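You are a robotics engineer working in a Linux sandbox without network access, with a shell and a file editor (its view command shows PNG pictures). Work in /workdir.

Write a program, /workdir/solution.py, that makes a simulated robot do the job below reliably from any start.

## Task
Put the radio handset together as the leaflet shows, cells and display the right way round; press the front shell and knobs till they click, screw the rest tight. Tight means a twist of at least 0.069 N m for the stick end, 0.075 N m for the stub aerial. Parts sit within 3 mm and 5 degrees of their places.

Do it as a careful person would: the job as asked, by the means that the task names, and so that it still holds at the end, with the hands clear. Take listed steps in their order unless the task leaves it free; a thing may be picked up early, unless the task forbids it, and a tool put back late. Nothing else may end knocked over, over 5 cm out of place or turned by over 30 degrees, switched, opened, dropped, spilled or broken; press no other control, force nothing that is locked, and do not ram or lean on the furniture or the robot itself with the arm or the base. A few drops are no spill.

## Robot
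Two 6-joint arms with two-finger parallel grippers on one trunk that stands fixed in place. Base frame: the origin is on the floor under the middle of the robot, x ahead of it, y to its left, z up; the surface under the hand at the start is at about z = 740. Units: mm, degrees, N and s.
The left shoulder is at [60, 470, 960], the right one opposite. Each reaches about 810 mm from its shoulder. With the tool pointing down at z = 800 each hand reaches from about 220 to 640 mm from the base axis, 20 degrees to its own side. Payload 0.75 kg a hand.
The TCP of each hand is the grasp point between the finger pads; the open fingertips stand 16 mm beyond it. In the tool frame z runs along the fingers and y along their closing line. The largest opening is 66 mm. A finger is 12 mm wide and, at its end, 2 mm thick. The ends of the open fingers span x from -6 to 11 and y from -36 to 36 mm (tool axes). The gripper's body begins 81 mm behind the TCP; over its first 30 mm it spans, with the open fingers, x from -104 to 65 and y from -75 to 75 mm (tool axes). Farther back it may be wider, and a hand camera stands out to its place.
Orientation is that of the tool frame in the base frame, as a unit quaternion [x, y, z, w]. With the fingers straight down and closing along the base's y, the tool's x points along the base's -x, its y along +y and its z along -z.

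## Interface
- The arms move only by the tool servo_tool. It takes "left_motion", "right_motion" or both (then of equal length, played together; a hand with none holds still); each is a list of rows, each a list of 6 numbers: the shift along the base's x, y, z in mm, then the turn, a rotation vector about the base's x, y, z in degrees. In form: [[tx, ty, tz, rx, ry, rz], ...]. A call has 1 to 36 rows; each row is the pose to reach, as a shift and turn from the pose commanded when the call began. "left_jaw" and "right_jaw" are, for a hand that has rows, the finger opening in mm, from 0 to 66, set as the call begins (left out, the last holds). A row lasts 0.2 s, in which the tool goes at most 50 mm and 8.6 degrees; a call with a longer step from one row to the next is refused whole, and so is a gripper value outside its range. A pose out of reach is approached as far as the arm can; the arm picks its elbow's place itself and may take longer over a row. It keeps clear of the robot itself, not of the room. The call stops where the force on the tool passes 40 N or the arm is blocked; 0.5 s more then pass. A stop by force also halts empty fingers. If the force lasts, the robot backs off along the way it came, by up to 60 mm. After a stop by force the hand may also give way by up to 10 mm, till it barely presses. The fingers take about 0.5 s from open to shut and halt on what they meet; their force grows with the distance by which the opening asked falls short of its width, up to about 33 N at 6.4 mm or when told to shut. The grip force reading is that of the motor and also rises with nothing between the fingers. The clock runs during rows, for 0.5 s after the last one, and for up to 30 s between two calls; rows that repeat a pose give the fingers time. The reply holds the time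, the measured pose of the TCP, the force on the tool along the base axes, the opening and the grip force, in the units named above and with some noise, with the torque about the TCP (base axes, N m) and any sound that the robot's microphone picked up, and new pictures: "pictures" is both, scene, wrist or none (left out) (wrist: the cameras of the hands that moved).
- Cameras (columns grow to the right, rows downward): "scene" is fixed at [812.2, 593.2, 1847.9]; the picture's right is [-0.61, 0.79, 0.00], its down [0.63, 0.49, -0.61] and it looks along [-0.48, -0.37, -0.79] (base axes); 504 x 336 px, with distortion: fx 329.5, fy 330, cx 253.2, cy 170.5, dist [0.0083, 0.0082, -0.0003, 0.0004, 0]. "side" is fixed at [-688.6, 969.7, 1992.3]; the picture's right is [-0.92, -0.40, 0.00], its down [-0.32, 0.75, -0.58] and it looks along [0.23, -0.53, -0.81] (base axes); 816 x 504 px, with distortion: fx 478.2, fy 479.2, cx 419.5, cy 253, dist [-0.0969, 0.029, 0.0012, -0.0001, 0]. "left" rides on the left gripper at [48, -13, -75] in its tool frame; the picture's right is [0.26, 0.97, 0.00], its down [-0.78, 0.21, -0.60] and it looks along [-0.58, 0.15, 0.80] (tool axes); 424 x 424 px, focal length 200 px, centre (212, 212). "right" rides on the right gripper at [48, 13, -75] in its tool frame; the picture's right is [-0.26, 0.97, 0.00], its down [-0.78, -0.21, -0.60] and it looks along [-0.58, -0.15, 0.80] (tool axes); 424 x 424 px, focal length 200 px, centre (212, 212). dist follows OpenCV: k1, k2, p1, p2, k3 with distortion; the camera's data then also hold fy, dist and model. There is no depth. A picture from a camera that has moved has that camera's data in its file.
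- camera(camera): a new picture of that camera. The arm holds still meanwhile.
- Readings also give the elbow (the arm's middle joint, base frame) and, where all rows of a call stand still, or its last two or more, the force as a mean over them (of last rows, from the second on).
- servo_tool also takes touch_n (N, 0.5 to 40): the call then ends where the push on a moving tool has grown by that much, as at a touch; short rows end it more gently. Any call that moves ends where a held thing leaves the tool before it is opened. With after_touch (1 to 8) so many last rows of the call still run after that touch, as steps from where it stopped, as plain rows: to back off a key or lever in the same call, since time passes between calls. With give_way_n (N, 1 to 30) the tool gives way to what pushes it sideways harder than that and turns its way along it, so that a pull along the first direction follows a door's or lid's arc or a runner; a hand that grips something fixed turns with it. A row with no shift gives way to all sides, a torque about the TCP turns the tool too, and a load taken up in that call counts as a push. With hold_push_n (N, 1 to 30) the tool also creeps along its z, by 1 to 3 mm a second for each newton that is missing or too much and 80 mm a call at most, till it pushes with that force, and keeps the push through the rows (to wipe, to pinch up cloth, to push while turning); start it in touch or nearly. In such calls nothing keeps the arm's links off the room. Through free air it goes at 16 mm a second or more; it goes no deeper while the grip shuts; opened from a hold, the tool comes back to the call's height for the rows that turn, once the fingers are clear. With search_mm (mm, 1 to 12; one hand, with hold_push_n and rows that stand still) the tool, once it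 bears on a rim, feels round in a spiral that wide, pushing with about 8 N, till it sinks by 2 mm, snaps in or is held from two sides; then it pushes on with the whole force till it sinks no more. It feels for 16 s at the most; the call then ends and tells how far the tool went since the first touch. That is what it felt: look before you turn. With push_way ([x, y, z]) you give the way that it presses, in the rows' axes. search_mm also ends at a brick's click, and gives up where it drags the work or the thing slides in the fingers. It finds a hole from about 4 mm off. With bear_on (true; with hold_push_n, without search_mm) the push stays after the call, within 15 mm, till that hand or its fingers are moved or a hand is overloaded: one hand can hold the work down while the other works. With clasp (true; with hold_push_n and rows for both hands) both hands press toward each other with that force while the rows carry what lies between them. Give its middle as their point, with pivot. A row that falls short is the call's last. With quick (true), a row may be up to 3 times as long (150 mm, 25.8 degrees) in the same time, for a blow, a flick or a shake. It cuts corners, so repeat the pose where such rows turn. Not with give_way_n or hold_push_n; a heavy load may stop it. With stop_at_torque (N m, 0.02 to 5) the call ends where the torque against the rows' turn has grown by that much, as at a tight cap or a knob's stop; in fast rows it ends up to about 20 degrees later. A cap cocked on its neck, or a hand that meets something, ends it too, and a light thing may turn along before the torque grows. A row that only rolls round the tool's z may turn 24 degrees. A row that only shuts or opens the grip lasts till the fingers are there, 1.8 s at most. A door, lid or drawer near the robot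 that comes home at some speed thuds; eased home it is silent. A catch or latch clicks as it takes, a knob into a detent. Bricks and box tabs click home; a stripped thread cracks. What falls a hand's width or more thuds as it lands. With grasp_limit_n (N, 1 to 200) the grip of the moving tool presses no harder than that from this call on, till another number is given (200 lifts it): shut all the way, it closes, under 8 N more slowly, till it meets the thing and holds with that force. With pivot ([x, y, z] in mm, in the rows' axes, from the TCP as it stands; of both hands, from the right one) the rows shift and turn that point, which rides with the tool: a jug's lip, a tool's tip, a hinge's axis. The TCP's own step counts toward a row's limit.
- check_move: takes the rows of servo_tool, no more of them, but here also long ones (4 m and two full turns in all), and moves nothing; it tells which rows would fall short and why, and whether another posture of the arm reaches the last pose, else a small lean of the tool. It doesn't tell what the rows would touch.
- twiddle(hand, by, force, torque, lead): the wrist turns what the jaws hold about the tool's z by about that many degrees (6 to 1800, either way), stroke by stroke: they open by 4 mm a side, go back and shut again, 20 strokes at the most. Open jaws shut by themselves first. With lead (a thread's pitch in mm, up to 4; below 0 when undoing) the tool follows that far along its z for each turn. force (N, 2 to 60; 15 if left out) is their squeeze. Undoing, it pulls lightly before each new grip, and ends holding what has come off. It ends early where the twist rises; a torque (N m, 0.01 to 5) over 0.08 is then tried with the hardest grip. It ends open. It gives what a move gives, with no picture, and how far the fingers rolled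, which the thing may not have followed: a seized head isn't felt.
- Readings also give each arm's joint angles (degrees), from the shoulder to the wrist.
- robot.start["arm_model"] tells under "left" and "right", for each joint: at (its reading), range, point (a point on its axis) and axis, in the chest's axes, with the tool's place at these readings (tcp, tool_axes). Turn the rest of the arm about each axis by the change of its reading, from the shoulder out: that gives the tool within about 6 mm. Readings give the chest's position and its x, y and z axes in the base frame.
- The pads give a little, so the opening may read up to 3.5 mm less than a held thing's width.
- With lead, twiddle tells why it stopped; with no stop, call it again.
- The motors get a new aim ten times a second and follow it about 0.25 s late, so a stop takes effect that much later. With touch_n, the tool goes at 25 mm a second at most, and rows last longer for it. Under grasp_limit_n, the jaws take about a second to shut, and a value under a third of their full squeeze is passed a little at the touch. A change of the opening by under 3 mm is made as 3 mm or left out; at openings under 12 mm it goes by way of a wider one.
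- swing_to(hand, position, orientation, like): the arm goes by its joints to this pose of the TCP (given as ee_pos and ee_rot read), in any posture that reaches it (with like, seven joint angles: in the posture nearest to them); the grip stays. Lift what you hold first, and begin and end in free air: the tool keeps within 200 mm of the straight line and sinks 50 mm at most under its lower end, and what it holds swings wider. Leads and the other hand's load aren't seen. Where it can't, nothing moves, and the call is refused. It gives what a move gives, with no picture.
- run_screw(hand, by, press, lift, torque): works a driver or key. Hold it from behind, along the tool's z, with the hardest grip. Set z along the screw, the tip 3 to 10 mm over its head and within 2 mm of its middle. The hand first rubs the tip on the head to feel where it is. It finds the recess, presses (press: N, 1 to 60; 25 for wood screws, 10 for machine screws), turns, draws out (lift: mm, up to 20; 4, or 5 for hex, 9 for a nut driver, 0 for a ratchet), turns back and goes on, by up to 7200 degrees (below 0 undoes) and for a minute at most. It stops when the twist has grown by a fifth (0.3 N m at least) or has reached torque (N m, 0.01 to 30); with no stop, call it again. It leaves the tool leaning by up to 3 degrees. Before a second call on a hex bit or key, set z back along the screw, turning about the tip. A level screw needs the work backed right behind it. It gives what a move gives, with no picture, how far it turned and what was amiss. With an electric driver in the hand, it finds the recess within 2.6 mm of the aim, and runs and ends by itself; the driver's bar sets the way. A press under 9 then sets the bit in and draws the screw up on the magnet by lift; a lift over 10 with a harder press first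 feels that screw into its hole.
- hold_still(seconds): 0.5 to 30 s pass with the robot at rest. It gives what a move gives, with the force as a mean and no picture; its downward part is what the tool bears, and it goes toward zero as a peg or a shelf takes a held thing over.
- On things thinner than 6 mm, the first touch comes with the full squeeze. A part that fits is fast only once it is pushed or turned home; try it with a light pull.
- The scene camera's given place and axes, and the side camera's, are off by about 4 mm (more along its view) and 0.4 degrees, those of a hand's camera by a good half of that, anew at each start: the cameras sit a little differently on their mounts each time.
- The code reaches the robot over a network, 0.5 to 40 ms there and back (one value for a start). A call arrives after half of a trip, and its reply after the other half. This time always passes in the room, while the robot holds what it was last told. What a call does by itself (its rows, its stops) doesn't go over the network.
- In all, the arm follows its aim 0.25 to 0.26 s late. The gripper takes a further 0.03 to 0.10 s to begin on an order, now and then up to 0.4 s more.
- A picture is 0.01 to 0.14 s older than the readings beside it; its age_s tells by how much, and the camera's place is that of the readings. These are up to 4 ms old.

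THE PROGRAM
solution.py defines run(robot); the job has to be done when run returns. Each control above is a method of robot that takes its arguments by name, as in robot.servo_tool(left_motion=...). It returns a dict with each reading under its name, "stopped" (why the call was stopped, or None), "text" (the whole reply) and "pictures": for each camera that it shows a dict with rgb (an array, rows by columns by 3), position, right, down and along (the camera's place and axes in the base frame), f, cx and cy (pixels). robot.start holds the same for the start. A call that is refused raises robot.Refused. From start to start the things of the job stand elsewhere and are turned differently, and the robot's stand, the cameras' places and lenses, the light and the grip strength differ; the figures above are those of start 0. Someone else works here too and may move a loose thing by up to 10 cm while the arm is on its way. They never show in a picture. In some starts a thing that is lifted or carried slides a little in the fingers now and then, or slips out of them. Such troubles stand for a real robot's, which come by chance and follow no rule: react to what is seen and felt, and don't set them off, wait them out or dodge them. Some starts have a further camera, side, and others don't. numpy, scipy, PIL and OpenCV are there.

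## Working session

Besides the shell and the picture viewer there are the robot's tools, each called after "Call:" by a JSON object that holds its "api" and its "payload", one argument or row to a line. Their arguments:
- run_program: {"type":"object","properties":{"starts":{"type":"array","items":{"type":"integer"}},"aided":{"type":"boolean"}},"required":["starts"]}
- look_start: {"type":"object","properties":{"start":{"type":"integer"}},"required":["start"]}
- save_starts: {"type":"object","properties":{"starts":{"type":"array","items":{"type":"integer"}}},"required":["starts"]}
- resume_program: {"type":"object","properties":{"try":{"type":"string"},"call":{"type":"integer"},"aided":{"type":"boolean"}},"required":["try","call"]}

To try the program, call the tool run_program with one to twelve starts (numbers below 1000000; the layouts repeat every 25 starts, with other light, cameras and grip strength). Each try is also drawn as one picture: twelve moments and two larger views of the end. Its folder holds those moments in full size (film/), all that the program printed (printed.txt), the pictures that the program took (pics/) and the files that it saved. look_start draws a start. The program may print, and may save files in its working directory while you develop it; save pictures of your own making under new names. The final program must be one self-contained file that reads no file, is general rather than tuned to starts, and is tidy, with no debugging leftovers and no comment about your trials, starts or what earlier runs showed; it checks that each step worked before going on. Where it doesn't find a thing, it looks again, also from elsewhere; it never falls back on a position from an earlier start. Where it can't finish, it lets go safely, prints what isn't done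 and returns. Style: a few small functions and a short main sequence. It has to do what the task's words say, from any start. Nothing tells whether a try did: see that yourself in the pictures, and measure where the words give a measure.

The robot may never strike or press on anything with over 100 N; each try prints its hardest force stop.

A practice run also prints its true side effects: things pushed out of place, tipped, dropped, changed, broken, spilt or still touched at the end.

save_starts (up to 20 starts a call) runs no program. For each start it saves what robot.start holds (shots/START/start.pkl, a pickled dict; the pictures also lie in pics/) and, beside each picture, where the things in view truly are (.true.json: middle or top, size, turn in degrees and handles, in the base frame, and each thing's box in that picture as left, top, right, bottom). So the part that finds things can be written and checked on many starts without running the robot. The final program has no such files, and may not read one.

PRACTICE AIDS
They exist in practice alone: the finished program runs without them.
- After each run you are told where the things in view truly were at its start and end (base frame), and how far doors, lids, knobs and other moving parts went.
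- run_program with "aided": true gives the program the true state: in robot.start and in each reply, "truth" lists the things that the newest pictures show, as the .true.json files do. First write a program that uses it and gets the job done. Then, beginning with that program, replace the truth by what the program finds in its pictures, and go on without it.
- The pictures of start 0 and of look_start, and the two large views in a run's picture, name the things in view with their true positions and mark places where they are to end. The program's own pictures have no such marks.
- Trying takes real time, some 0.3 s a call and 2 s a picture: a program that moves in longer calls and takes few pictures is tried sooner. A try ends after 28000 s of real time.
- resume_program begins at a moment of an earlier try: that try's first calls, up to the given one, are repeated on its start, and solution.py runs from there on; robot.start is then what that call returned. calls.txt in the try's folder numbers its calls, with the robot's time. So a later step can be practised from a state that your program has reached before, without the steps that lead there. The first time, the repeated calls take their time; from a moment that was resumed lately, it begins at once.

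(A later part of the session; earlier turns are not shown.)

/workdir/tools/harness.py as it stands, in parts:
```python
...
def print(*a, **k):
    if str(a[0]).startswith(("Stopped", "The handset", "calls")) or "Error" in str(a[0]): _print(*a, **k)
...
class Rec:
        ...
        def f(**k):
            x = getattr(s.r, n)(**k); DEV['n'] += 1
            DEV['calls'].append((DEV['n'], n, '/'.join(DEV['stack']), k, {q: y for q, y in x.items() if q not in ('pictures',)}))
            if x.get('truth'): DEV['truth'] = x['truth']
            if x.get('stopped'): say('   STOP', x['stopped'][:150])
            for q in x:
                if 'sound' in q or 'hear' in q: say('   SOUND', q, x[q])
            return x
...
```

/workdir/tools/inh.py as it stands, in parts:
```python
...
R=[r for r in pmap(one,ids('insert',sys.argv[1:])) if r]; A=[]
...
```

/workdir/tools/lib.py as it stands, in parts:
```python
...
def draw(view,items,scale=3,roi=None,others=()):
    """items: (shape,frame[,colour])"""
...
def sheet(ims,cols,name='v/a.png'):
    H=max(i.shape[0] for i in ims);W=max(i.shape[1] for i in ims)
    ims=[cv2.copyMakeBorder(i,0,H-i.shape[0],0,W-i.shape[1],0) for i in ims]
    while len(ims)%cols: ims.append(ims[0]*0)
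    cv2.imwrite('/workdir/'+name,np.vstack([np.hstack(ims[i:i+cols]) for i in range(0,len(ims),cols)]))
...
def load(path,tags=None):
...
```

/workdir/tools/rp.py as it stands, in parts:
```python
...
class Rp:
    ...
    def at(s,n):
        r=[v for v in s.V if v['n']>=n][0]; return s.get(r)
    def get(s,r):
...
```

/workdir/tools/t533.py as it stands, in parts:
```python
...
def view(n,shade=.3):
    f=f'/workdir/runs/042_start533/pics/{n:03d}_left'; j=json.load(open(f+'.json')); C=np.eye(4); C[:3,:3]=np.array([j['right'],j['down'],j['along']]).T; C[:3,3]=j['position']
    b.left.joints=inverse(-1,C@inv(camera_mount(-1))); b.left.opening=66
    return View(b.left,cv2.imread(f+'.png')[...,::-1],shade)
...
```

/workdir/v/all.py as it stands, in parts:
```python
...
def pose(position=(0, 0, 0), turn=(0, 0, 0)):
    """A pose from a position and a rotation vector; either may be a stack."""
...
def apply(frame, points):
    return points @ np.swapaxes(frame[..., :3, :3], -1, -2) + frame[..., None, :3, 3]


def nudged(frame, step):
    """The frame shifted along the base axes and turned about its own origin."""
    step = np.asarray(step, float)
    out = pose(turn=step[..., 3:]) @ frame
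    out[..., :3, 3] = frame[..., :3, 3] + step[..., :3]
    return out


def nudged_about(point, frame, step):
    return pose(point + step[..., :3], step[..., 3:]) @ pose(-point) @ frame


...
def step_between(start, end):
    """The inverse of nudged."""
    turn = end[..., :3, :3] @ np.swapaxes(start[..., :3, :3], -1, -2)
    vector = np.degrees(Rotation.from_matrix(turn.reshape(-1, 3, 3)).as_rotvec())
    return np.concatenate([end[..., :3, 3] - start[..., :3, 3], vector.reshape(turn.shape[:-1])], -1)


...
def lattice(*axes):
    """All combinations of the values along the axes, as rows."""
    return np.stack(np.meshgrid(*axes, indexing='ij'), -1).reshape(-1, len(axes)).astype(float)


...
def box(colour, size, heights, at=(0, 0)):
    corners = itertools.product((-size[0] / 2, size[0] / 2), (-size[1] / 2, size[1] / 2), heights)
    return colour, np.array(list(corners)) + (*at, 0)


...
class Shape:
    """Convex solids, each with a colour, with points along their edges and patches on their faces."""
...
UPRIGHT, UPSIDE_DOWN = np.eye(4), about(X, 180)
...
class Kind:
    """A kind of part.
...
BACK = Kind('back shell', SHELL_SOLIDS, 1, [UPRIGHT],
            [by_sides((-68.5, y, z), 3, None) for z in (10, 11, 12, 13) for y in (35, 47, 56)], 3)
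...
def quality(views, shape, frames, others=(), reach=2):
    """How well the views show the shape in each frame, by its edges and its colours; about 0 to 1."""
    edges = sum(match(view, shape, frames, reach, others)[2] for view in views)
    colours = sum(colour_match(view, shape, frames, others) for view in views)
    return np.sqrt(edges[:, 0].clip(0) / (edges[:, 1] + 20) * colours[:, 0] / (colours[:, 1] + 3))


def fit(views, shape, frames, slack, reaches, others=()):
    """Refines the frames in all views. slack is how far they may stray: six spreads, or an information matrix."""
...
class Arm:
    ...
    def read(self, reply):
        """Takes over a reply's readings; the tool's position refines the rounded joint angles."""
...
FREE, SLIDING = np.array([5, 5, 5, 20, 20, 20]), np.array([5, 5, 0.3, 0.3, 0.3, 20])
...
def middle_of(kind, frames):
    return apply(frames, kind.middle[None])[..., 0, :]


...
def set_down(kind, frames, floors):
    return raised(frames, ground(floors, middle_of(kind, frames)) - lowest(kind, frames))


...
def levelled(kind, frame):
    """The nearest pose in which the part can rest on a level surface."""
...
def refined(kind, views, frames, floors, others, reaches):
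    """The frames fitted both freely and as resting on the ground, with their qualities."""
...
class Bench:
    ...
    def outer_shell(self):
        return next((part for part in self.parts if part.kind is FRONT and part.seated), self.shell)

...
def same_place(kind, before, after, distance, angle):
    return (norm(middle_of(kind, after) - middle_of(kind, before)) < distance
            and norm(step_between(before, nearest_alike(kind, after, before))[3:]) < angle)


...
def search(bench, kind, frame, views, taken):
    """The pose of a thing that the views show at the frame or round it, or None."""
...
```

View /workdir/v/a.png

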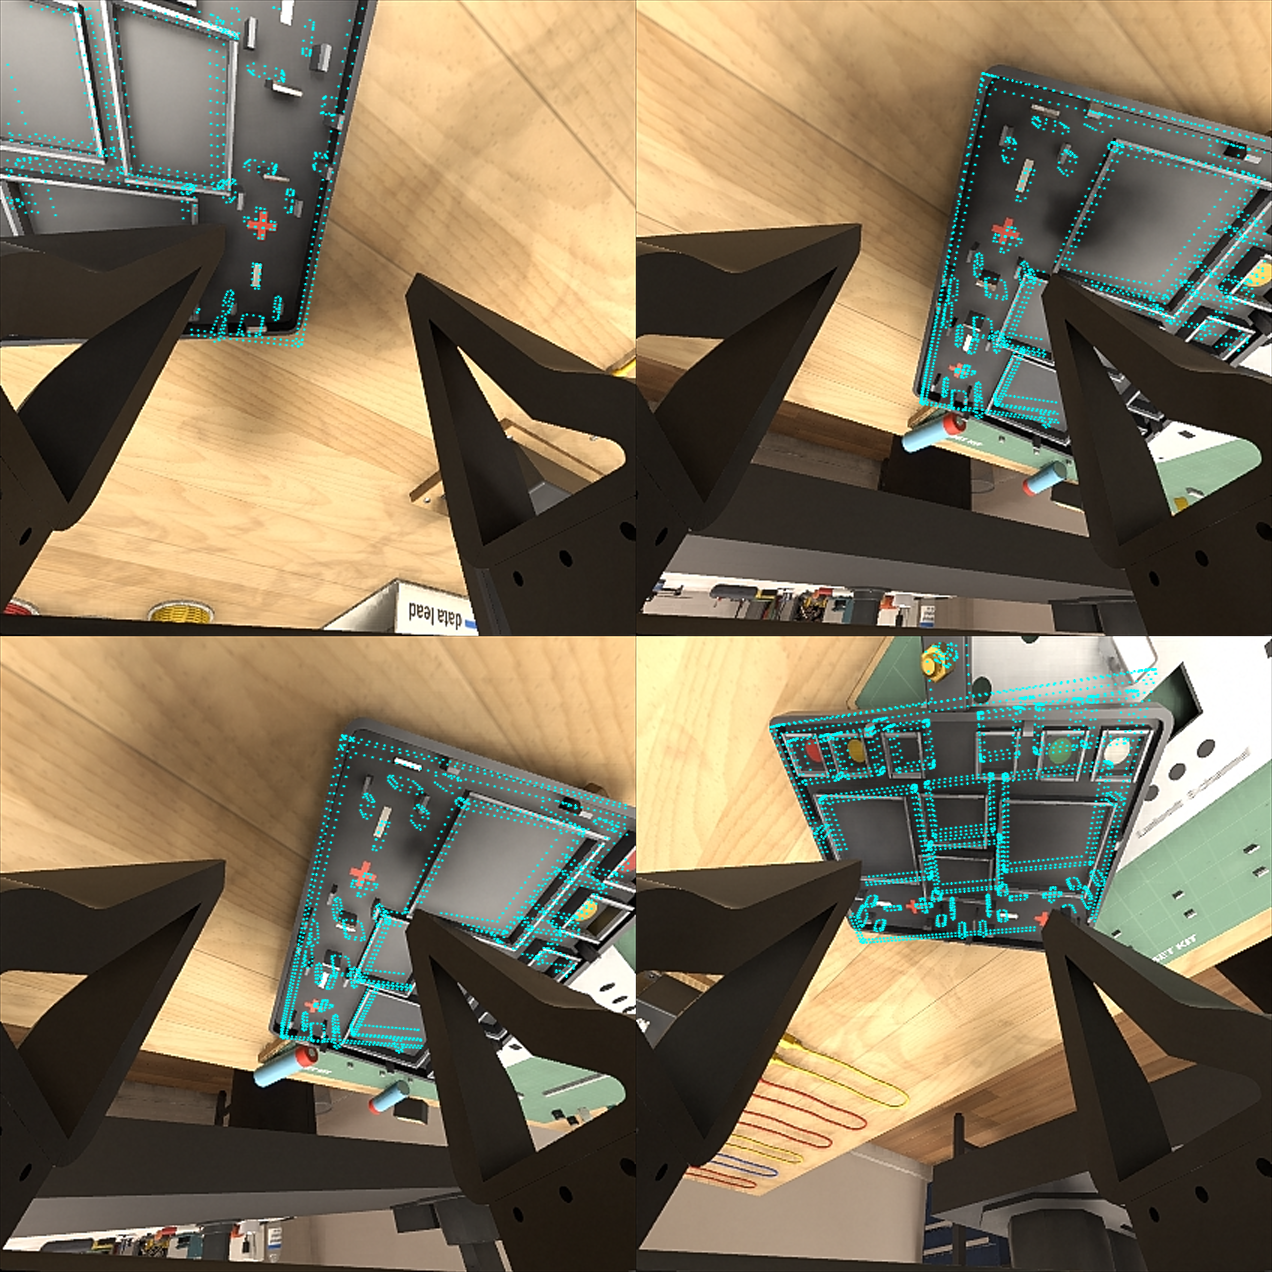

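```bash
cd /workdir && cat > tools/t533b.py <<'E'
from t533 import *
F=pickle.load(open('/workdir/v/f533.pkl','rb')); G={}
for name,ns in dict(a=(92,94,97,99,101),d=(172,175,177,179,181)).items():
    V=[view(n) for n in ns]; f=F[name]; lv=levelled(BACK,f); m=middle_of(BACK,f)
    moves=np.array([(0,0,0,a*np.cos(k),a*np.sin(k),0) for a in (10,20) for k in np.arange(8)*np.pi/4])
    t=time.time(); fr=nudged_about(m,lv,moves)
    out=np.concatenate([fit(V,BACK.shape,x[None],FREE,(7,4,3,2,2))[0] for x in fr]); q=np.array([quality(V,BACK.shape,x[None])[0] for x in out])
    print(name,time.time()-t)
    for mv,o,x in zip(moves,out,q): print(mv[3:5],o[:3,3],o[:3,2],'%.2f'%x)
    G[name]=out[q.argmax()]
pickle.dump(G,open('/workdir/v/g533.pkl','wb'))
sheet([draw(view(n),[(BACK.shape,G[k])],1.5) for k,n in (('a',105),('d',184))],2)
E
cd tools && python t533b.py
```

```text
a 14.884142637252808
[10.  0.] [500.89 209.52 760.8 ] [ 0.01 -0.13  0.99] 0.66
[7.07 7.07] [501.12 209.34 760.68] [ 0.11 -0.08  0.99] 0.67
[ 0. 10.] [500.85 208.97 761.31] [0.15 0.03 0.99] 0.69
[-7.07  7.07] [501.06 209.21 762.85] [0.1  0.14 0.98] 0.73
[-10.   0.] [501.31 209.29 763.36] [-0.01  0.19  0.98] 0.76
[-7.07 -7.07] [500.86 208.82 762.27] [-0.09  0.15  0.98] 0.72
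[ -0. -10.] [501.26 209.29 761.02] [-0.13  0.04  0.99] 0.67
[ 7.07 -7.07] [501.22 209.6  761.11] [-0.1  -0.06  0.99] 0.66
[20.  0.] [501.16 209.94 761.84] [ 0.02 -0.3   0.95] 0.61
[14.14 14.14] [500.83 209.38 760.74] [ 0.23 -0.21  0.95] 0.64
[ 0. 20.] [500.39 208.65 761.84] [0.31 0.01 0.95] 0.65
[-14.14  14.14] [500.6  208.65 762.84] [0.21 0.24 0.95] 0.71
[-20.   0.] [501.3  209.01 764.9 ] [-0.01  0.33  0.95] 0.80
[-14.14 -14.14] [501.35 208.51 762.18] [-0.18  0.25  0.95] 0.72
[ -0. -20.] [501.43 209.02 760.6 ] [-0.29  0.04  0.96] 0.62
[ 14.14 -14.14] [501.61 209.89 761.95] [-0.19 -0.2   0.96] 0.60
d 14.412557601928711
[10.  0.] [508.76 206.86 759.05] [-0.02 -0.11  0.99] 0.65
[7.07 7.07] [508.56 206.93 759.34] [ 0.11 -0.08  0.99] 0.65
[ 0. 10.] [508.61 206.67 759.88] [0.16 0.01 0.99] 0.65
[-7.07  7.07] [508.74 206.63 760.74] [0.1  0.13 0.99] 0.67
[-10.   0.] [508.98 206.66 761.1 ] [-0.03  0.18  0.98] 0.70
[-7.07 -7.07] [509.06 206.3  761.37] [-0.12  0.15  0.98] 0.71
[ -0. -10.] [509.03 206.09 759.56] [-0.15  0.07  0.99] 0.68
[ 7.07 -7.07] [509.03 206.45 758.72] [-0.1  -0.05  0.99] 0.65
[20.  0.] [508.31 207.23 759.72] [ 0.01 -0.3   0.95] 0.61
[14.14 14.14] [508.19 207.14 759.37] [ 0.23 -0.22  0.95] 0.61
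[ 0. 20.] [508.06 206.41 760.23] [0.33 0.   0.94] 0.64
[-14.14  14.14] [507.95 206.46 761.39] [0.23 0.23 0.95] 0.67
[-20.   0.] [508.49 206.85 762.5 ] [-0.01  0.32  0.95] 0.72
[-14.14 -14.14] [509.43 206.15 761.34] [-0.2   0.25  0.95] 0.70
[ -0. -20.] [509.45 205.79 759.15] [-0.27  0.06  0.96] 0.64
[ 14.14 -14.14] [508.76 206.73 758.46] [-0.21 -0.19  0.96] 0.60
```

View /workdir/v/a.png

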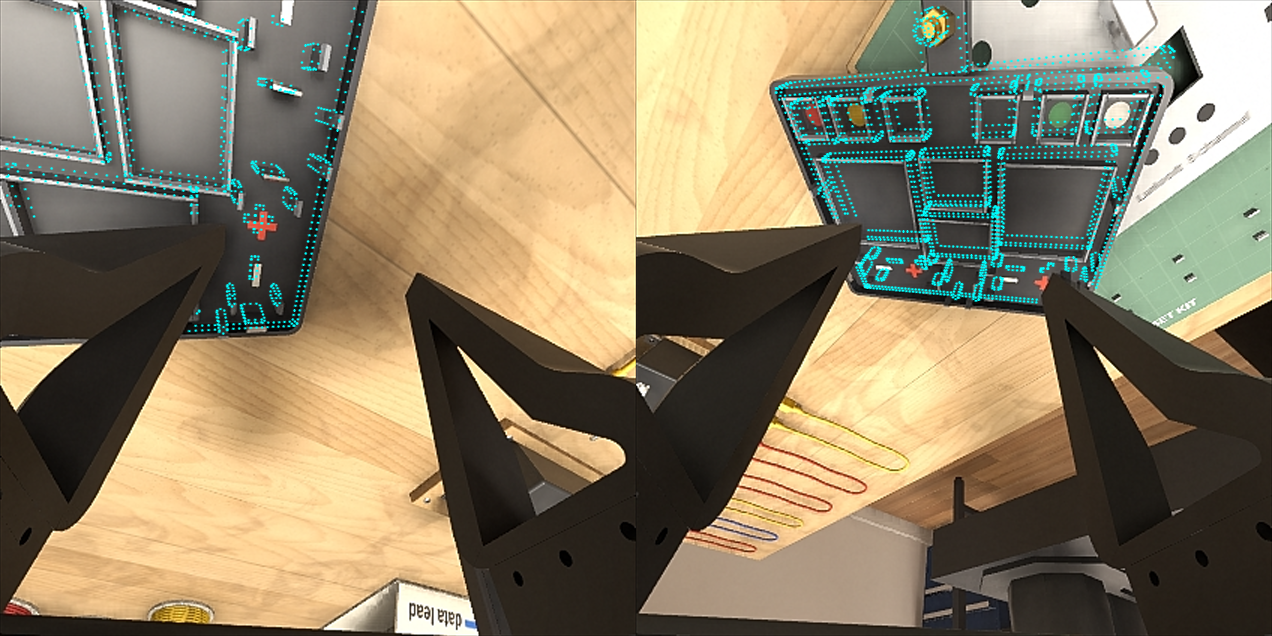

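```bash
cd /workdir && cat > tools/t533b.py <<'E'
from t533 import *
F=pickle.load(open('/workdir/v/f533.pkl','rb')); G={}
for name,ns in dict(a=(92,94,97,99,101),b=(112,114,117,119,121),c=(139,142,144,146,149),d=(172,175,177,179,181)).items():
  V=[view(n) for n in ns]; f=F[name]; lv=levelled(BACK,f); m=middle_of(BACK,f)
  for col in (GREY,BLACK):
    S=Shape([box(col,(140,180),(0,12)),box(col, (24.5, 17.5), (0, 12), (82.3, 0))],4); S.sharp[:]=False
    moves=np.array([(0,0,0,0,0,0),(15,0,-15,0,0,10),(-10,15,-15,0,0,-10),(0,-15,0,0,0,15)])
    t=time.time(); fr=nudged_about(m,lv,moves)
    mid=fit(V,S,fr,FREE*3,(36,29,22,16,12,9,7,5,4,3))[0]
    out=np.concatenate([fit(V,BACK.shape,x[None],FREE,(4,3,2,2))[0] for x in mid]); q=np.array([quality(V,BACK.shape,x[None])[0] for x in out])
    print(name,col,time.time()-t)
    for mv,o,x in zip(mid,out,q): print(mv[:3,3],mv[:3,2],o[:3,3],o[:3,2],'%.2f'%x)
    if name not in G or q.max()>G[name][1]: G[name]=out[q.argmax()],q.max()
pickle.dump(G,open('/workdir/v/g533.pkl','wb'))
sheet([draw(view(n),[(BACK.shape,G[k][0])],1.5) for k,n in (('a',105),('b',124),('c',152),('d',184))],2)
E
cd tools && python t533b.py
```

```text
a 4 3.150822877883911
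[501.5  210.27 766.39] [0.01 0.25 0.97] [501.2  211.02 767.81] [0.01 0.26 0.97] 0.83
[505.44 209.92 759.15] [0.03 0.18 0.98] [504.58 210.13 760.9 ] [0.02 0.18 0.98] 0.72
[500.82 210.39 751.  ] [ 0.15 -0.03  0.99] [500.54 210.45 752.68] [ 0.14 -0.02  0.99] 0.68
[509.56 199.28 756.34] [0.02 0.1  0.99] [509.44 199.46 757.16] [0.03 0.1  0.99] 0.60
a 3 3.1671323776245117
[500.96 211.72 767.25] [-0.02  0.31  0.95] [500.99 211.61 769.37] [-0.01  0.31  0.95] 0.87
[500.99 211.68 767.05] [-0.01  0.31  0.95] [500.98 211.6  769.24] [-0.01  0.31  0.95] 0.87
[500.88 211.67 766.58] [-0.02  0.31  0.95] [500.99 211.62 768.73] [-0.01  0.31  0.95] 0.86
[501.24 211.06 767.4 ] [-0.01  0.29  0.96] [501.09 211.26 769.37] [-0.    0.3   0.95] 0.86
b 4 3.1721231937408447
[502.14 208.73 761.98] [0.09 0.17 0.98] [501.73 209.31 763.3 ] [0.08 0.18 0.98] 0.73
[504.42 210.08 756.51] [0.12 0.09 0.99] [503.71 210.55 757.51] [0.12 0.09 0.99] 0.67
[499.75 209.71 749.18] [ 0.17 -0.06  0.98] [499.37 209.7  750.07] [ 0.17 -0.07  0.98] 0.65
[507.55 198.42 759.18] [0.01 0.13 0.99] [507.47 198.62 759.51] [0.01 0.13 0.99] 0.61
b 3 3.1556026935577393
[500.38 211.42 769.11] [-0.01  0.31  0.95] [500.5  211.58 770.35] [0.   0.3  0.95] 0.87
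[499.98 211.08 768.42] [-0.01  0.3   0.95] [500.36 211.44 769.74] [-0.    0.29  0.96] 0.85
[500.3  209.23 753.64] [0.08 0.03 1.  ] [499.74 209.6  754.72] [0.09 0.03 1.  ] 0.68
[501.46 206.85 766.74] [-0.04  0.25  0.97] [501.37 207.41 766.69] [-0.05  0.26  0.96] 0.74
c 4 3.073659896850586
[501.92 208.11 763.14] [0.06 0.19 0.98] [501.49 208.72 764.35] [0.05 0.2  0.98] 0.76
[503.07 206.64 753.36] [0.04 0.05 1.  ] [502.76 207.13 754.19] [0.04 0.05 1.  ] 0.66
[499.38 207.54 752.14] [0.13 0.01 0.99] [499.33 207.95 753.72] [0.12 0.02 0.99] 0.66
[506.63 194.28 758.33] [0.03 0.11 0.99] [506.71 194.54 758.69] [0.03 0.12 0.99] 0.59
c 3 3.185659885406494
[500.69 210.98 768.43] [-0.01  0.31  0.95] [500.66 210.87 769.66] [-0.    0.31  0.95] 0.88
[500.87 210.11 768.13] [0.   0.29 0.96] [500.65 210.77 769.49] [-0.    0.3   0.95] 0.88
[499.95 209.73 764.22] [0.01 0.24 0.97] [500.09 210.45 765.49] [0.02 0.24 0.97] 0.79
[501.62 205.64 767.09] [-0.02  0.24  0.97] [501.47 206.55 767.06] [-0.03  0.25  0.97] 0.74
d 4 2.8470163345336914
[509.44 210.21 767.03] [0.04 0.26 0.97] [509.14 210.81 768.8 ] [0.02 0.27 0.96] 0.85
[515.07 206.49 757.89] [0.21 0.12 0.97] [514.42 206.97 759.74] [0.2  0.12 0.97] 0.67
[506.54 211.46 748.37] [ 0.27 -0.05  0.96] [506.26 211.66 749.9 ] [ 0.27 -0.04  0.96] 0.68
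[515.47 194.1  757.6 ] [ 0.08 -0.02  1.  ] [515.59 194.42 757.77] [ 0.07 -0.01  1.  ] 0.56
d 3 2.7942352294921875
[508.86 209.84 767.94] [-0.02  0.26  0.97] [508.9  210.47 768.93] [-0.02  0.26  0.97] 0.84
[508.87 209.86 767.93] [-0.02  0.26  0.97] [508.9  210.47 768.9 ] [-0.02  0.26  0.97] 0.84
[508.85 209.82 767.95] [-0.02  0.26  0.97] [508.89 210.47 768.91] [-0.02  0.26  0.97] 0.84
[508.86 209.85 767.94] [-0.02  0.26  0.97] [508.9  210.49 768.93] [-0.02  0.26  0.97] 0.84
```

View /workdir/v/a.png

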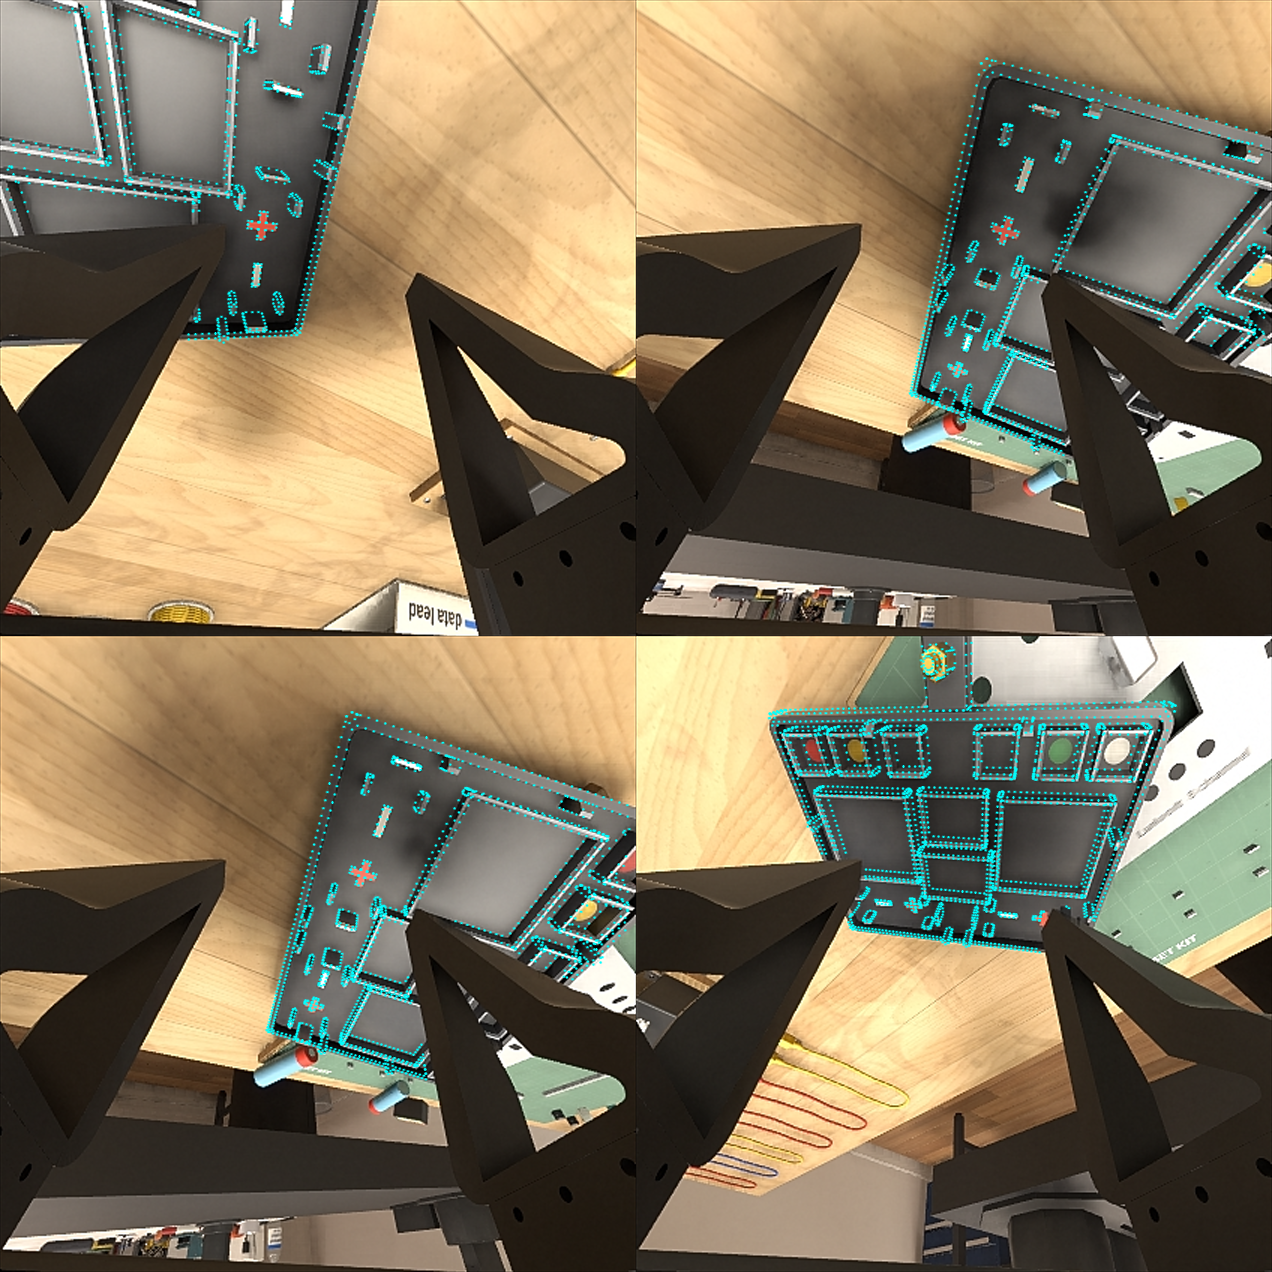

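```bash
cd /workdir && cat > tools/hsets.py <<'E'
from rp import *
out=[]
for d in sorted(glob.glob('/workdir/runs/0[234]*/rec.pkl')):
    run=d.split('/')[-2]
    if run[:3]<'026': continue
    try: R=Rp(run)
    except Exception as e: continue
    g=[]
    for r in R.V+[dict(tag='',shade=0)]:
        if ('seek_handset' in r['tag'] or 'seek' in r['tag'] and r.get('part')==13) and r.get('shade')==.3: g.append(r)
        elif g:
            out.append((run,[x['n'] for x in g])); print(run,g[0]['tag'],g[0]['part'],[x['n'] for x in g],sum(p['seated'] for p in g[0]['state']['parts'])); g=[]
pickle.dump(out,open('/workdir/v/hsets.pkl','wb'))
E
cd tools && timeout 550 python hsets.py; df -h /workdir | tail -1
```

```text
033_start202 recover/seek_handset/look_around 11 [750, 752, 754, 756, 758] 11
033_start202 recover/seek_handset/look_around 12 [830, 832, 834, 837, 840] 12
033_start210 recover/seek_handset/look_around 8 [747, 749, 751, 753, 755] 8
034_start302 recover/seek_handset/look_around 17 [830, 832, 834, 837, 839] 17
034_start302 recover/seek_handset/look_around 17 [843, 845, 847, 849, 851] 17
034_start302 recover/seek_handset/look_around 17 [855, 857, 859, 861, 863] 17
034_start302 recover/seek_handset/look_around 17 [867, 869, 871, 873, 875] 17
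034_start302 recover/seek_handset/look_around 17 [879, 881, 883, 885, 887] 17
034_start302 recover/seek_handset/look_around 17 [891, 893, 895, 897, 899] 17
034_start302 recover/seek_handset/look_around 17 [903, 905, 907, 909, 911] 17
034_start302 recover/seek_handset/look_around 17 [915, 917, 919, 921, 923] 17
034_start302 recover/seek_handset/look_around 17 [927, 929, 931, 933, 935] 17
034_start302 recover/seek_handset/look_around 17 [939, 941, 943, 945, 947] 17
034_start302 recover/seek_handset/look_around 17 [951, 953, 955, 957, 959] 17
034_start302 recover/seek_handset/look_around 17 [963, 965, 967, 969, 971] 17
034_start302 recover/seek_handset/look_around 17 [975, 977, 979, 981, 983] 17
034_start302 recover/seek_handset/look_around 17 [987, 989, 991, 993, 995] 17
034_start302 recover/seek_handset/look_around 17 [999, 1001, 1003, 1005, 1007] 17
034_start302 recover/seek_handset/look_around 17 [1011, 1013, 1015, 1017, 1019] 17
034_start302 recover/seek_handset/look_around 17 [1023, 1025, 1028, 1030, 1032] 17
034_start308 recover/seek_handset/look_around 17 [851, 853, 856, 858, 860] 17
034_start309 recover/seek_handset/look_around 0 [89, 91, 93, 95, 97] 0
034_start311 recover/seek_handset/look_around 16 [865, 867, 870, 872, 874] 16
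034_start311 recover/seek_handset/look_around 16 [878, 880, 882, 884, 886] 16
035_start415 recover/seek/look_around 13 [470, 472, 474, 476, 478] 13
035_start415 recover/seek/look_around 13 [482, 484, 486, 488, 490] 13
035_start415 recover/seek/look_around 13 [494, 496, 498, 500, 502] 13
035_start415 recover/seek/look_around 13 [557, 559, 561, 563, 565] 13
035_start415 recover/seek/look_around 13 [620, 622, 624, 626, 628] 13
035_start415 recover/seek/look_around 13 [683, 685, 687, 689, 691] 13
035_start415 recover/seek/look_around 13 [746, 748, 750, 752, 754] 13
035_start415 recover/seek/look_around 13 [809, 811, 813, 815, 817] 13
035_start415 recover/seek/look_around 13 [872, 874, 876, 878, 880] 13
035_start415 recover/seek/look_around 13 [935, 937, 939, 941, 943] 13
035_start416 recover/seek/look_around 13 [552, 554, 556, 558, 560] 13
035_start416 recover/seek/look_around 13 [564, 566, 568, 570, 572] 13
035_start416 recover/seek/look_around 13 [576, 579, 581, 583, 585] 13
035_start416 recover/seek/look_around 13 [640, 642, 644, 646, 648] 13
035_start416 recover/seek/look_around 13 [703, 705, 707, 709, 711] 13
035_start416 recover/seek/look_around 13 [766, 768, 770, 772, 774] 13
035_start416 recover/seek/look_around 13 [829, 831, 833, 835, 837] 13
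035_start416 recover/seek/look_around 13 [892, 894, 896, 898, 900] 13
035_start416 recover/seek/look_around 13 [955, 957, 959, 961, 963] 13
035_start416 recover/seek/look_around 13 [1018, 1020, 1022, 1024, 1026] 13
035_start418 recover/seek_handset/look_around 0 [79, 81, 83, 85, 87] 0
035_start419 recover/seek_handset/look_around 0 [74, 76, 78, 80, 82] 0
035_start419 recover/seek/look_around 13 [589, 591, 593, 595, 597] 13
035_start419 recover/seek/look_around 13 [601, 603, 605, 607, 609] 13
035_start419 recover/seek/look_around 13 [613, 615, 617, 619, 621] 13
035_start419 recover/seek/look_around 13 [676, 678, 680, 682, 684] 13
035_start419 recover/seek/look_around 13 [739, 741, 743, 745, 747] 13
035_start419 recover/seek/look_around 13 [802, 804, 806, 808, 810] 13
035_start419 recover/seek/look_around 13 [865, 867, 869, 871, 873] 13
035_start419 recover/seek/look_around 13 [928, 930, 932, 934, 936] 13
035_start419 recover/seek/look_around 13 [991, 993, 995, 997, 999] 13
036_start428 recover/seek_handset/look_around 0 [82, 84, 86, 88, 90] 0
036_start440 recover/seek_handset/look_around 0 [72, 74, 76, 78, 80] 0
036_start440 recover/seek_handset/look_around 5 [657, 659, 662, 664, 666] 13
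036_start440 recover/seek/look_around 13 [697, 699, 701, 703, 705] 13
036_start440 recover/seek/look_around 13 [711, 713, 715, 717, 719] 13
037_start464 recover/seek/look_around 13 [507, 509, 511, 513, 515] 13
037_start468 recover/seek/look_around 13 [468, 470, 472, 475, 477] 13
037_start472 recover/seek/look_around 13 [502, 504, 506, 508, 510] 13
037_start474 recover/seek/look_around 13 [537, 539, 541, 543, 545] 13
041_start514 recover/seek_handset/look_around 5 [491, 493, 495, 497, 499] 13
043_start533 recover/seek_handset/look_around 0 [78, 80, 82, 84, 86] 0
/dev/vda        252G  9.6G   72G  12% /
```

```bash
cd /workdir && cat > tools/hs2.py <<'E'
from rp import *
import t533, multiprocessing as mp
S=[s for s in pickle.load(open('/workdir/v/hsets.pkl','rb')) if not (s[0]=='034_start302' and s[1][0]>850)]
def bare(*solids):
    s=Shape(solids,5); s.sharp[:]=False; return s
OPEN=bare(box(BLACK,(140,180),(0,12)),box(BLACK,(24.5,17.5),(0,12),(82.3,0)))
CLOSED=bare(box(WHITE,(140,180),(12,36)),*OPEN.solids)
def handset(b):
    outer=b.outer_shell()
    parts=[outer]+([p for p in b.parts if p.seated] if outer is b.shell else [b.shell])
    return Kind('handset',[(c,apply(p.seat,k)) for p in parts for c,k in p.kind.shape.solids],1,[UPRIGHT],[],5)
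def new(b,K,V,f0):
    floors=b.floors(K); rough=OPEN if b.outer_shell() is b.shell else CLOSED
    frames=set_down(K,nudged(levelled(K,f0),lattice((-70,0,70),(-70,0,70),0,0,0,range(0,360,30))),floors)
    frames,scores,_=fit(V,rough,frames,3*FREE,np.geomspace(45,3,12))
    o=np.argsort(-scores[:,0]); top=frames[o[:4]]
    fr,q=refined(K,V,top,floors,[],(4,3,2,2))
    best=fr[q.argmax()]
    n=sum(same_place(K,best,f,6,5) for f in frames)
    return best,q.max(),n,(scores[o[0],0]/scores[o[0],1]).round(2)
def one(s):
    if s[0]=='t':
        b=t533.b; V=[t533.view(n) for n in s[1]]; f0=pose((470,200,830))
    else:
        R=Rp(s[0]); G=[R.at(n) for n in s[1]]; b=G[0][0]; V=[g[2] for g in G]; f0=b.shell.frame
        if 'seek_handset' not in V[0].tag: return None
    K=handset(b); t=time.time(); f,q,n,sc=new(b,K,V,f0); t1=time.time()
    try: g=search(b,K,f0,V,[]); old=f'old q {quality(V,K.shape,g[None])[0]:.2f} diff {step_between(f,g).round(1)} {time.time()-t1:.0f}s'
    except Mishap: old='old fails'
    return f'{s[0]} {s[1][0]} seated {sum(p.seated for p in b.parts)} {f[:3,3].round(1)} tilt {np.degrees(np.arccos(min(1,f[2,2]))):.0f} from prior {step_between(f0,f)[[0,1,5]].round()} q {q:.2f} n {n} sc {sc} {t1-t:.0f}s | {old}'
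if __name__=='__main__':
    S=[('t',ns) for ns in ((92,94,97,99,101),(112,114,117,119,121),(139,142,144,146,149),(172,175,177,179,181))]+S
    with mp.Pool(2) as P:
        for s in P.imap(one,S):
            if s: print(s,flush=True)
E
cd tools && timeout 570 python hs2.py
```

```text
t 92 seated 0 [501.  211.5 769.7] tilt 18 from prior [ 31.  12. -67.] q 0.87 n 3 sc 0.61 9s | old q 0.67 diff [-0.3 -3.3 -8.7 16.4  5.2  0.8] 20s
t 112 seated 0 [500.1 210.4 759.1] tilt 7 from prior [ 30.  10. -67.] q 0.71 n 1 sc 0.46 9s | old q 0.64 diff [-0.  -3.6  0.8  3.8  1.   1.5] 80s
t 139 seated 0 [500.6 210.9 769.2] tilt 17 from prior [ 31.  11. -67.] q 0.87 n 2 sc 0.55 9s | old q 0.63 diff [ -1.2  -6.6 -10.1  12.6   2.7   2.6] 80s
t 172 seated 0 [508.9 210.5 768.9] tilt 15 from prior [ 39.  11. -43.] q 0.84 n 3 sc 0.6 9s | old q 0.66 diff [-0.5 -5.2 -9.7  9.9 -1.5  5. ] 20s
033_start202 750 seated 10 [406.  610.7 740.2] tilt 0 from prior [-1.  0.  0.] q 0.71 n 3 sc 0.49 14s | old q 0.71 diff [ 0.  0. -0.  0. -0.  0.] 13s
033_start202 830 seated 11 [407.3 611.9 740.2] tilt 0 from prior [ 0.  2. -0.] q 0.70 n 2 sc 0.46 15s | old q 0.70 diff [-0.1 -0.   0.   0.   0.   0. ] 15s
033_start210 747 seated 7 [466.7 434.5 739.9] tilt 0 from prior [ 1. -1.  0.] q 0.70 n 2 sc 0.48 11s | old q 0.70 diff [ 0.  0. -0. -0. -0. -0.] 10s
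034_start302 830 seated 16 [497.5 683.4 740.2] tilt 0 from prior [85. 88. 90.] q 0.00 n 0 sc -0.09 14s | old fails
034_start302 843 seated 16 [487.5 683.9 740.2] tilt 0 from prior [75. 89. 93.] q 0.00 n 0 sc -0.07 14s | old fails
034_start308 851 seated 16 [480.7 325.5 740.5] tilt 1 from prior [-10. -43.   7.] q 0.76 n 4 sc 0.53 14s | old q 0.76 diff [ 0.4  0.2 -0.  -0.2  0.2  0. ] 15s
034_start309 89 seated 0 [557.7 -41.8 754.4] tilt 0 from prior [ 9. 11.  2.] q 0.78 n 2 sc 0.53 9s | old q 0.70 diff [-1.8 -3.  -0.5  0.3  0.5 -3.3] 6s
034_start311 865 seated 15 [449.7 372.5 739.7] tilt 0 from prior [-16. -59.  37.] q 0.87 n 2 sc 0.56 15s | old fails
034_start311 878 seated 15 [449.6 372.8 739.7] tilt 0 from prior [-16. -59.  37.] q 0.84 n 3 sc 0.52 14s | old fails
035_start418 79 seated 0 [433.2 524.8 739.4] tilt 0 from prior [-2. -1. -0.] q 0.86 n 3 sc 0.66 8s | old q 0.86 diff [ 0.3  0.   0.1 -0.  -0.2  0.1] 5s
035_start419 74 seated 0 [518.8 -36.2 755.8] tilt 0 from prior [-51.  48.  -5.] q 0.68 n 0 sc 0.51 8s | old q 0.82 diff [ 0.3  1.9 13.1  9.1  1.7  0.4] 13s
036_start428 82 seated 0 [451.5 -17.9 754.7] tilt 1 from prior [-14.  -1.  -0.] q 0.79 n 3 sc 0.58 8s | old q 0.80 diff [ 0.   0.6  0.3  0.1  0.1 -0.3] 17s
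036_start440 72 seated 0 [519.1 -11.2 755.7] tilt 0 from prior [18. 16. 10.] q 0.65 n 0 sc 0.5 7s | old q 0.75 diff [ 0.3  1.1 11.8  6.8 -0.2  0.4] 17s
036_start440 657 seated 12 [462.5 432.2 740.2] tilt 0 from prior [ 0. -1.  0.] q 0.62 n 2 sc 0.36 13s | old q 0.61 diff [ 0.1  0.4  0.2 -0.2  0.  -0. ] 87s
041_start514 491 seated 12 [417.  489.5 740.6] tilt 0 from prior [-1.  0. -0.] q 0.64 n 1 sc 0.44 15s | old q 0.64 diff [ 0.  0.  0.  0.  0. -0.] 75s
043_start533 78 seated 0 [503.   20.5 776. ] tilt 10 from prior [-14. -26.   2.] q 0.85 n 3 sc 0.61 9s | old q 0.77 diff [ 0.   1.3 -1.2 -1.5  1.   1.7] 20s
```

```bash
cd /workdir && python - <<'E'
s=open('tools/hs2.py').read()
a=s.index('def new('); b=s.index('def one(')
s=s[:a]+'''def new(b,K,V,f0):
    floors=b.floors(K); rough=OPEN if b.outer_shell() is b.shell else CLOSED
    frames=set_down(K,levelled(K,f0),floors)[None]
    for moves,reach in ((lattice((-70,0,70),(-70,0,70),0,0,0,range(0,360,30)),45),(lattice(0,0,(0,15),(-12,0,12),(-12,0,12),0),20)):
        frames,scores,_=fit(V,rough,nudged(frames[:,None],moves).reshape(-1,4,4),3*FREE,np.geomspace(reach,3,12))
        al=frames; o=np.argsort(-scores[:,0]); frames=frames[o[:3]]
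    fr,q=refined(K,V,frames,floors,[],(4,3,2,2))
    best=fr[q.argmax()]
    n=sum(same_place(K,best,f,6,5) for f in al)
    return best,q.max(),n,(scores[o[0],0]/scores[o[0],1]).round(2)
'''+s[b:]
s=s.replace("    try: g=search","    old=''\n    try: 0 and search").replace("; old=f'old q","; 0 and f'old q")
open('tools/hs2.py','w').write(s)
E
cd tools && timeout 570 python hs2.py
```

```text
t 92 seated 0 [501.  211.6 769.9] tilt 18 from prior [ 31.  12. -67.] q 0.87 n 54 sc 0.62 11s | 
t 112 seated 0 [500.5 211.6 770.5] tilt 18 from prior [ 31.  12. -67.] q 0.87 n 15 sc 0.54 11s | 
t 139 seated 0 [500.6 210.9 769.7] tilt 18 from prior [ 31.  11. -67.] q 0.88 n 36 sc 0.6 11s | 
t 172 seated 0 [508.9 210.5 768.9] tilt 15 from prior [ 39.  11. -43.] q 0.84 n 54 sc 0.6 11s | 
033_start202 750 seated 10 [406.  610.7 740.2] tilt 0 from prior [-1.  0.  0.] q 0.71 n 54 sc 0.49 15s | 
033_start202 830 seated 11 [407.3 611.9 740.2] tilt 0 from prior [ 0.  2. -0.] q 0.70 n 36 sc 0.46 16s | 
033_start210 747 seated 7 [466.7 434.5 739.9] tilt 0 from prior [ 1. -1.  0.] q 0.70 n 36 sc 0.49 13s | 
034_start302 830 seated 16 [495.1 685.1 740.2] tilt 0 from prior [82. 90. 88.] q 0.00 n 0 sc -0.09 17s | 
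034_start302 843 seated 16 [482.9 694.2 740. ] tilt 0 from prior [70. 99. 89.] q 0.00 n 0 sc -0.07 17s | 
034_start308 851 seated 16 [480.6 325.5 740.5] tilt 1 from prior [-10. -43.   7.] q 0.76 n 54 sc 0.53 18s | 
034_start309 89 seated 0 [557.7 -41.8 754.4] tilt 0 from prior [ 9. 11.  2.] q 0.78 n 36 sc 0.53 10s | 
034_start311 865 seated 15 [449.7 372.5 739.7] tilt 0 from prior [-16. -59.  37.] q 0.87 n 36 sc 0.56 18s | 
034_start311 878 seated 15 [449.6 372.8 739.7] tilt 0 from prior [-16. -59.  37.] q 0.84 n 36 sc 0.52 16s | 
035_start418 79 seated 0 [433.2 524.8 739.4] tilt 0 from prior [-2. -1. -0.] q 0.86 n 54 sc 0.66 10s | 
035_start419 74 seated 0 [518.8 -36.1 755.8] tilt 0 from prior [-51.  48.  -5.] q 0.68 n 0 sc 0.51 10s | 
036_start428 82 seated 0 [451.5 -17.9 754.7] tilt 1 from prior [-14.  -1.  -0.] q 0.79 n 54 sc 0.58 10s | 
036_start440 72 seated 0 [519.1 -11.2 755.7] tilt 0 from prior [18. 16. 10.] q 0.65 n 0 sc 0.5 11s | 
036_start440 657 seated 12 [462.5 432.2 740.2] tilt 0 from prior [ 0. -1.  0.] q 0.62 n 36 sc 0.36 16s | 
041_start514 491 seated 12 [417.  489.5 740.6] tilt 0 from prior [-1. -0. -0.] q 0.64 n 18 sc 0.44 15s | 
043_start533 78 seated 0 [503.   20.5 776. ] tilt 10 from prior [-14. -26.   2.] q 0.85 n 54 sc 0.62 10s | 
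```

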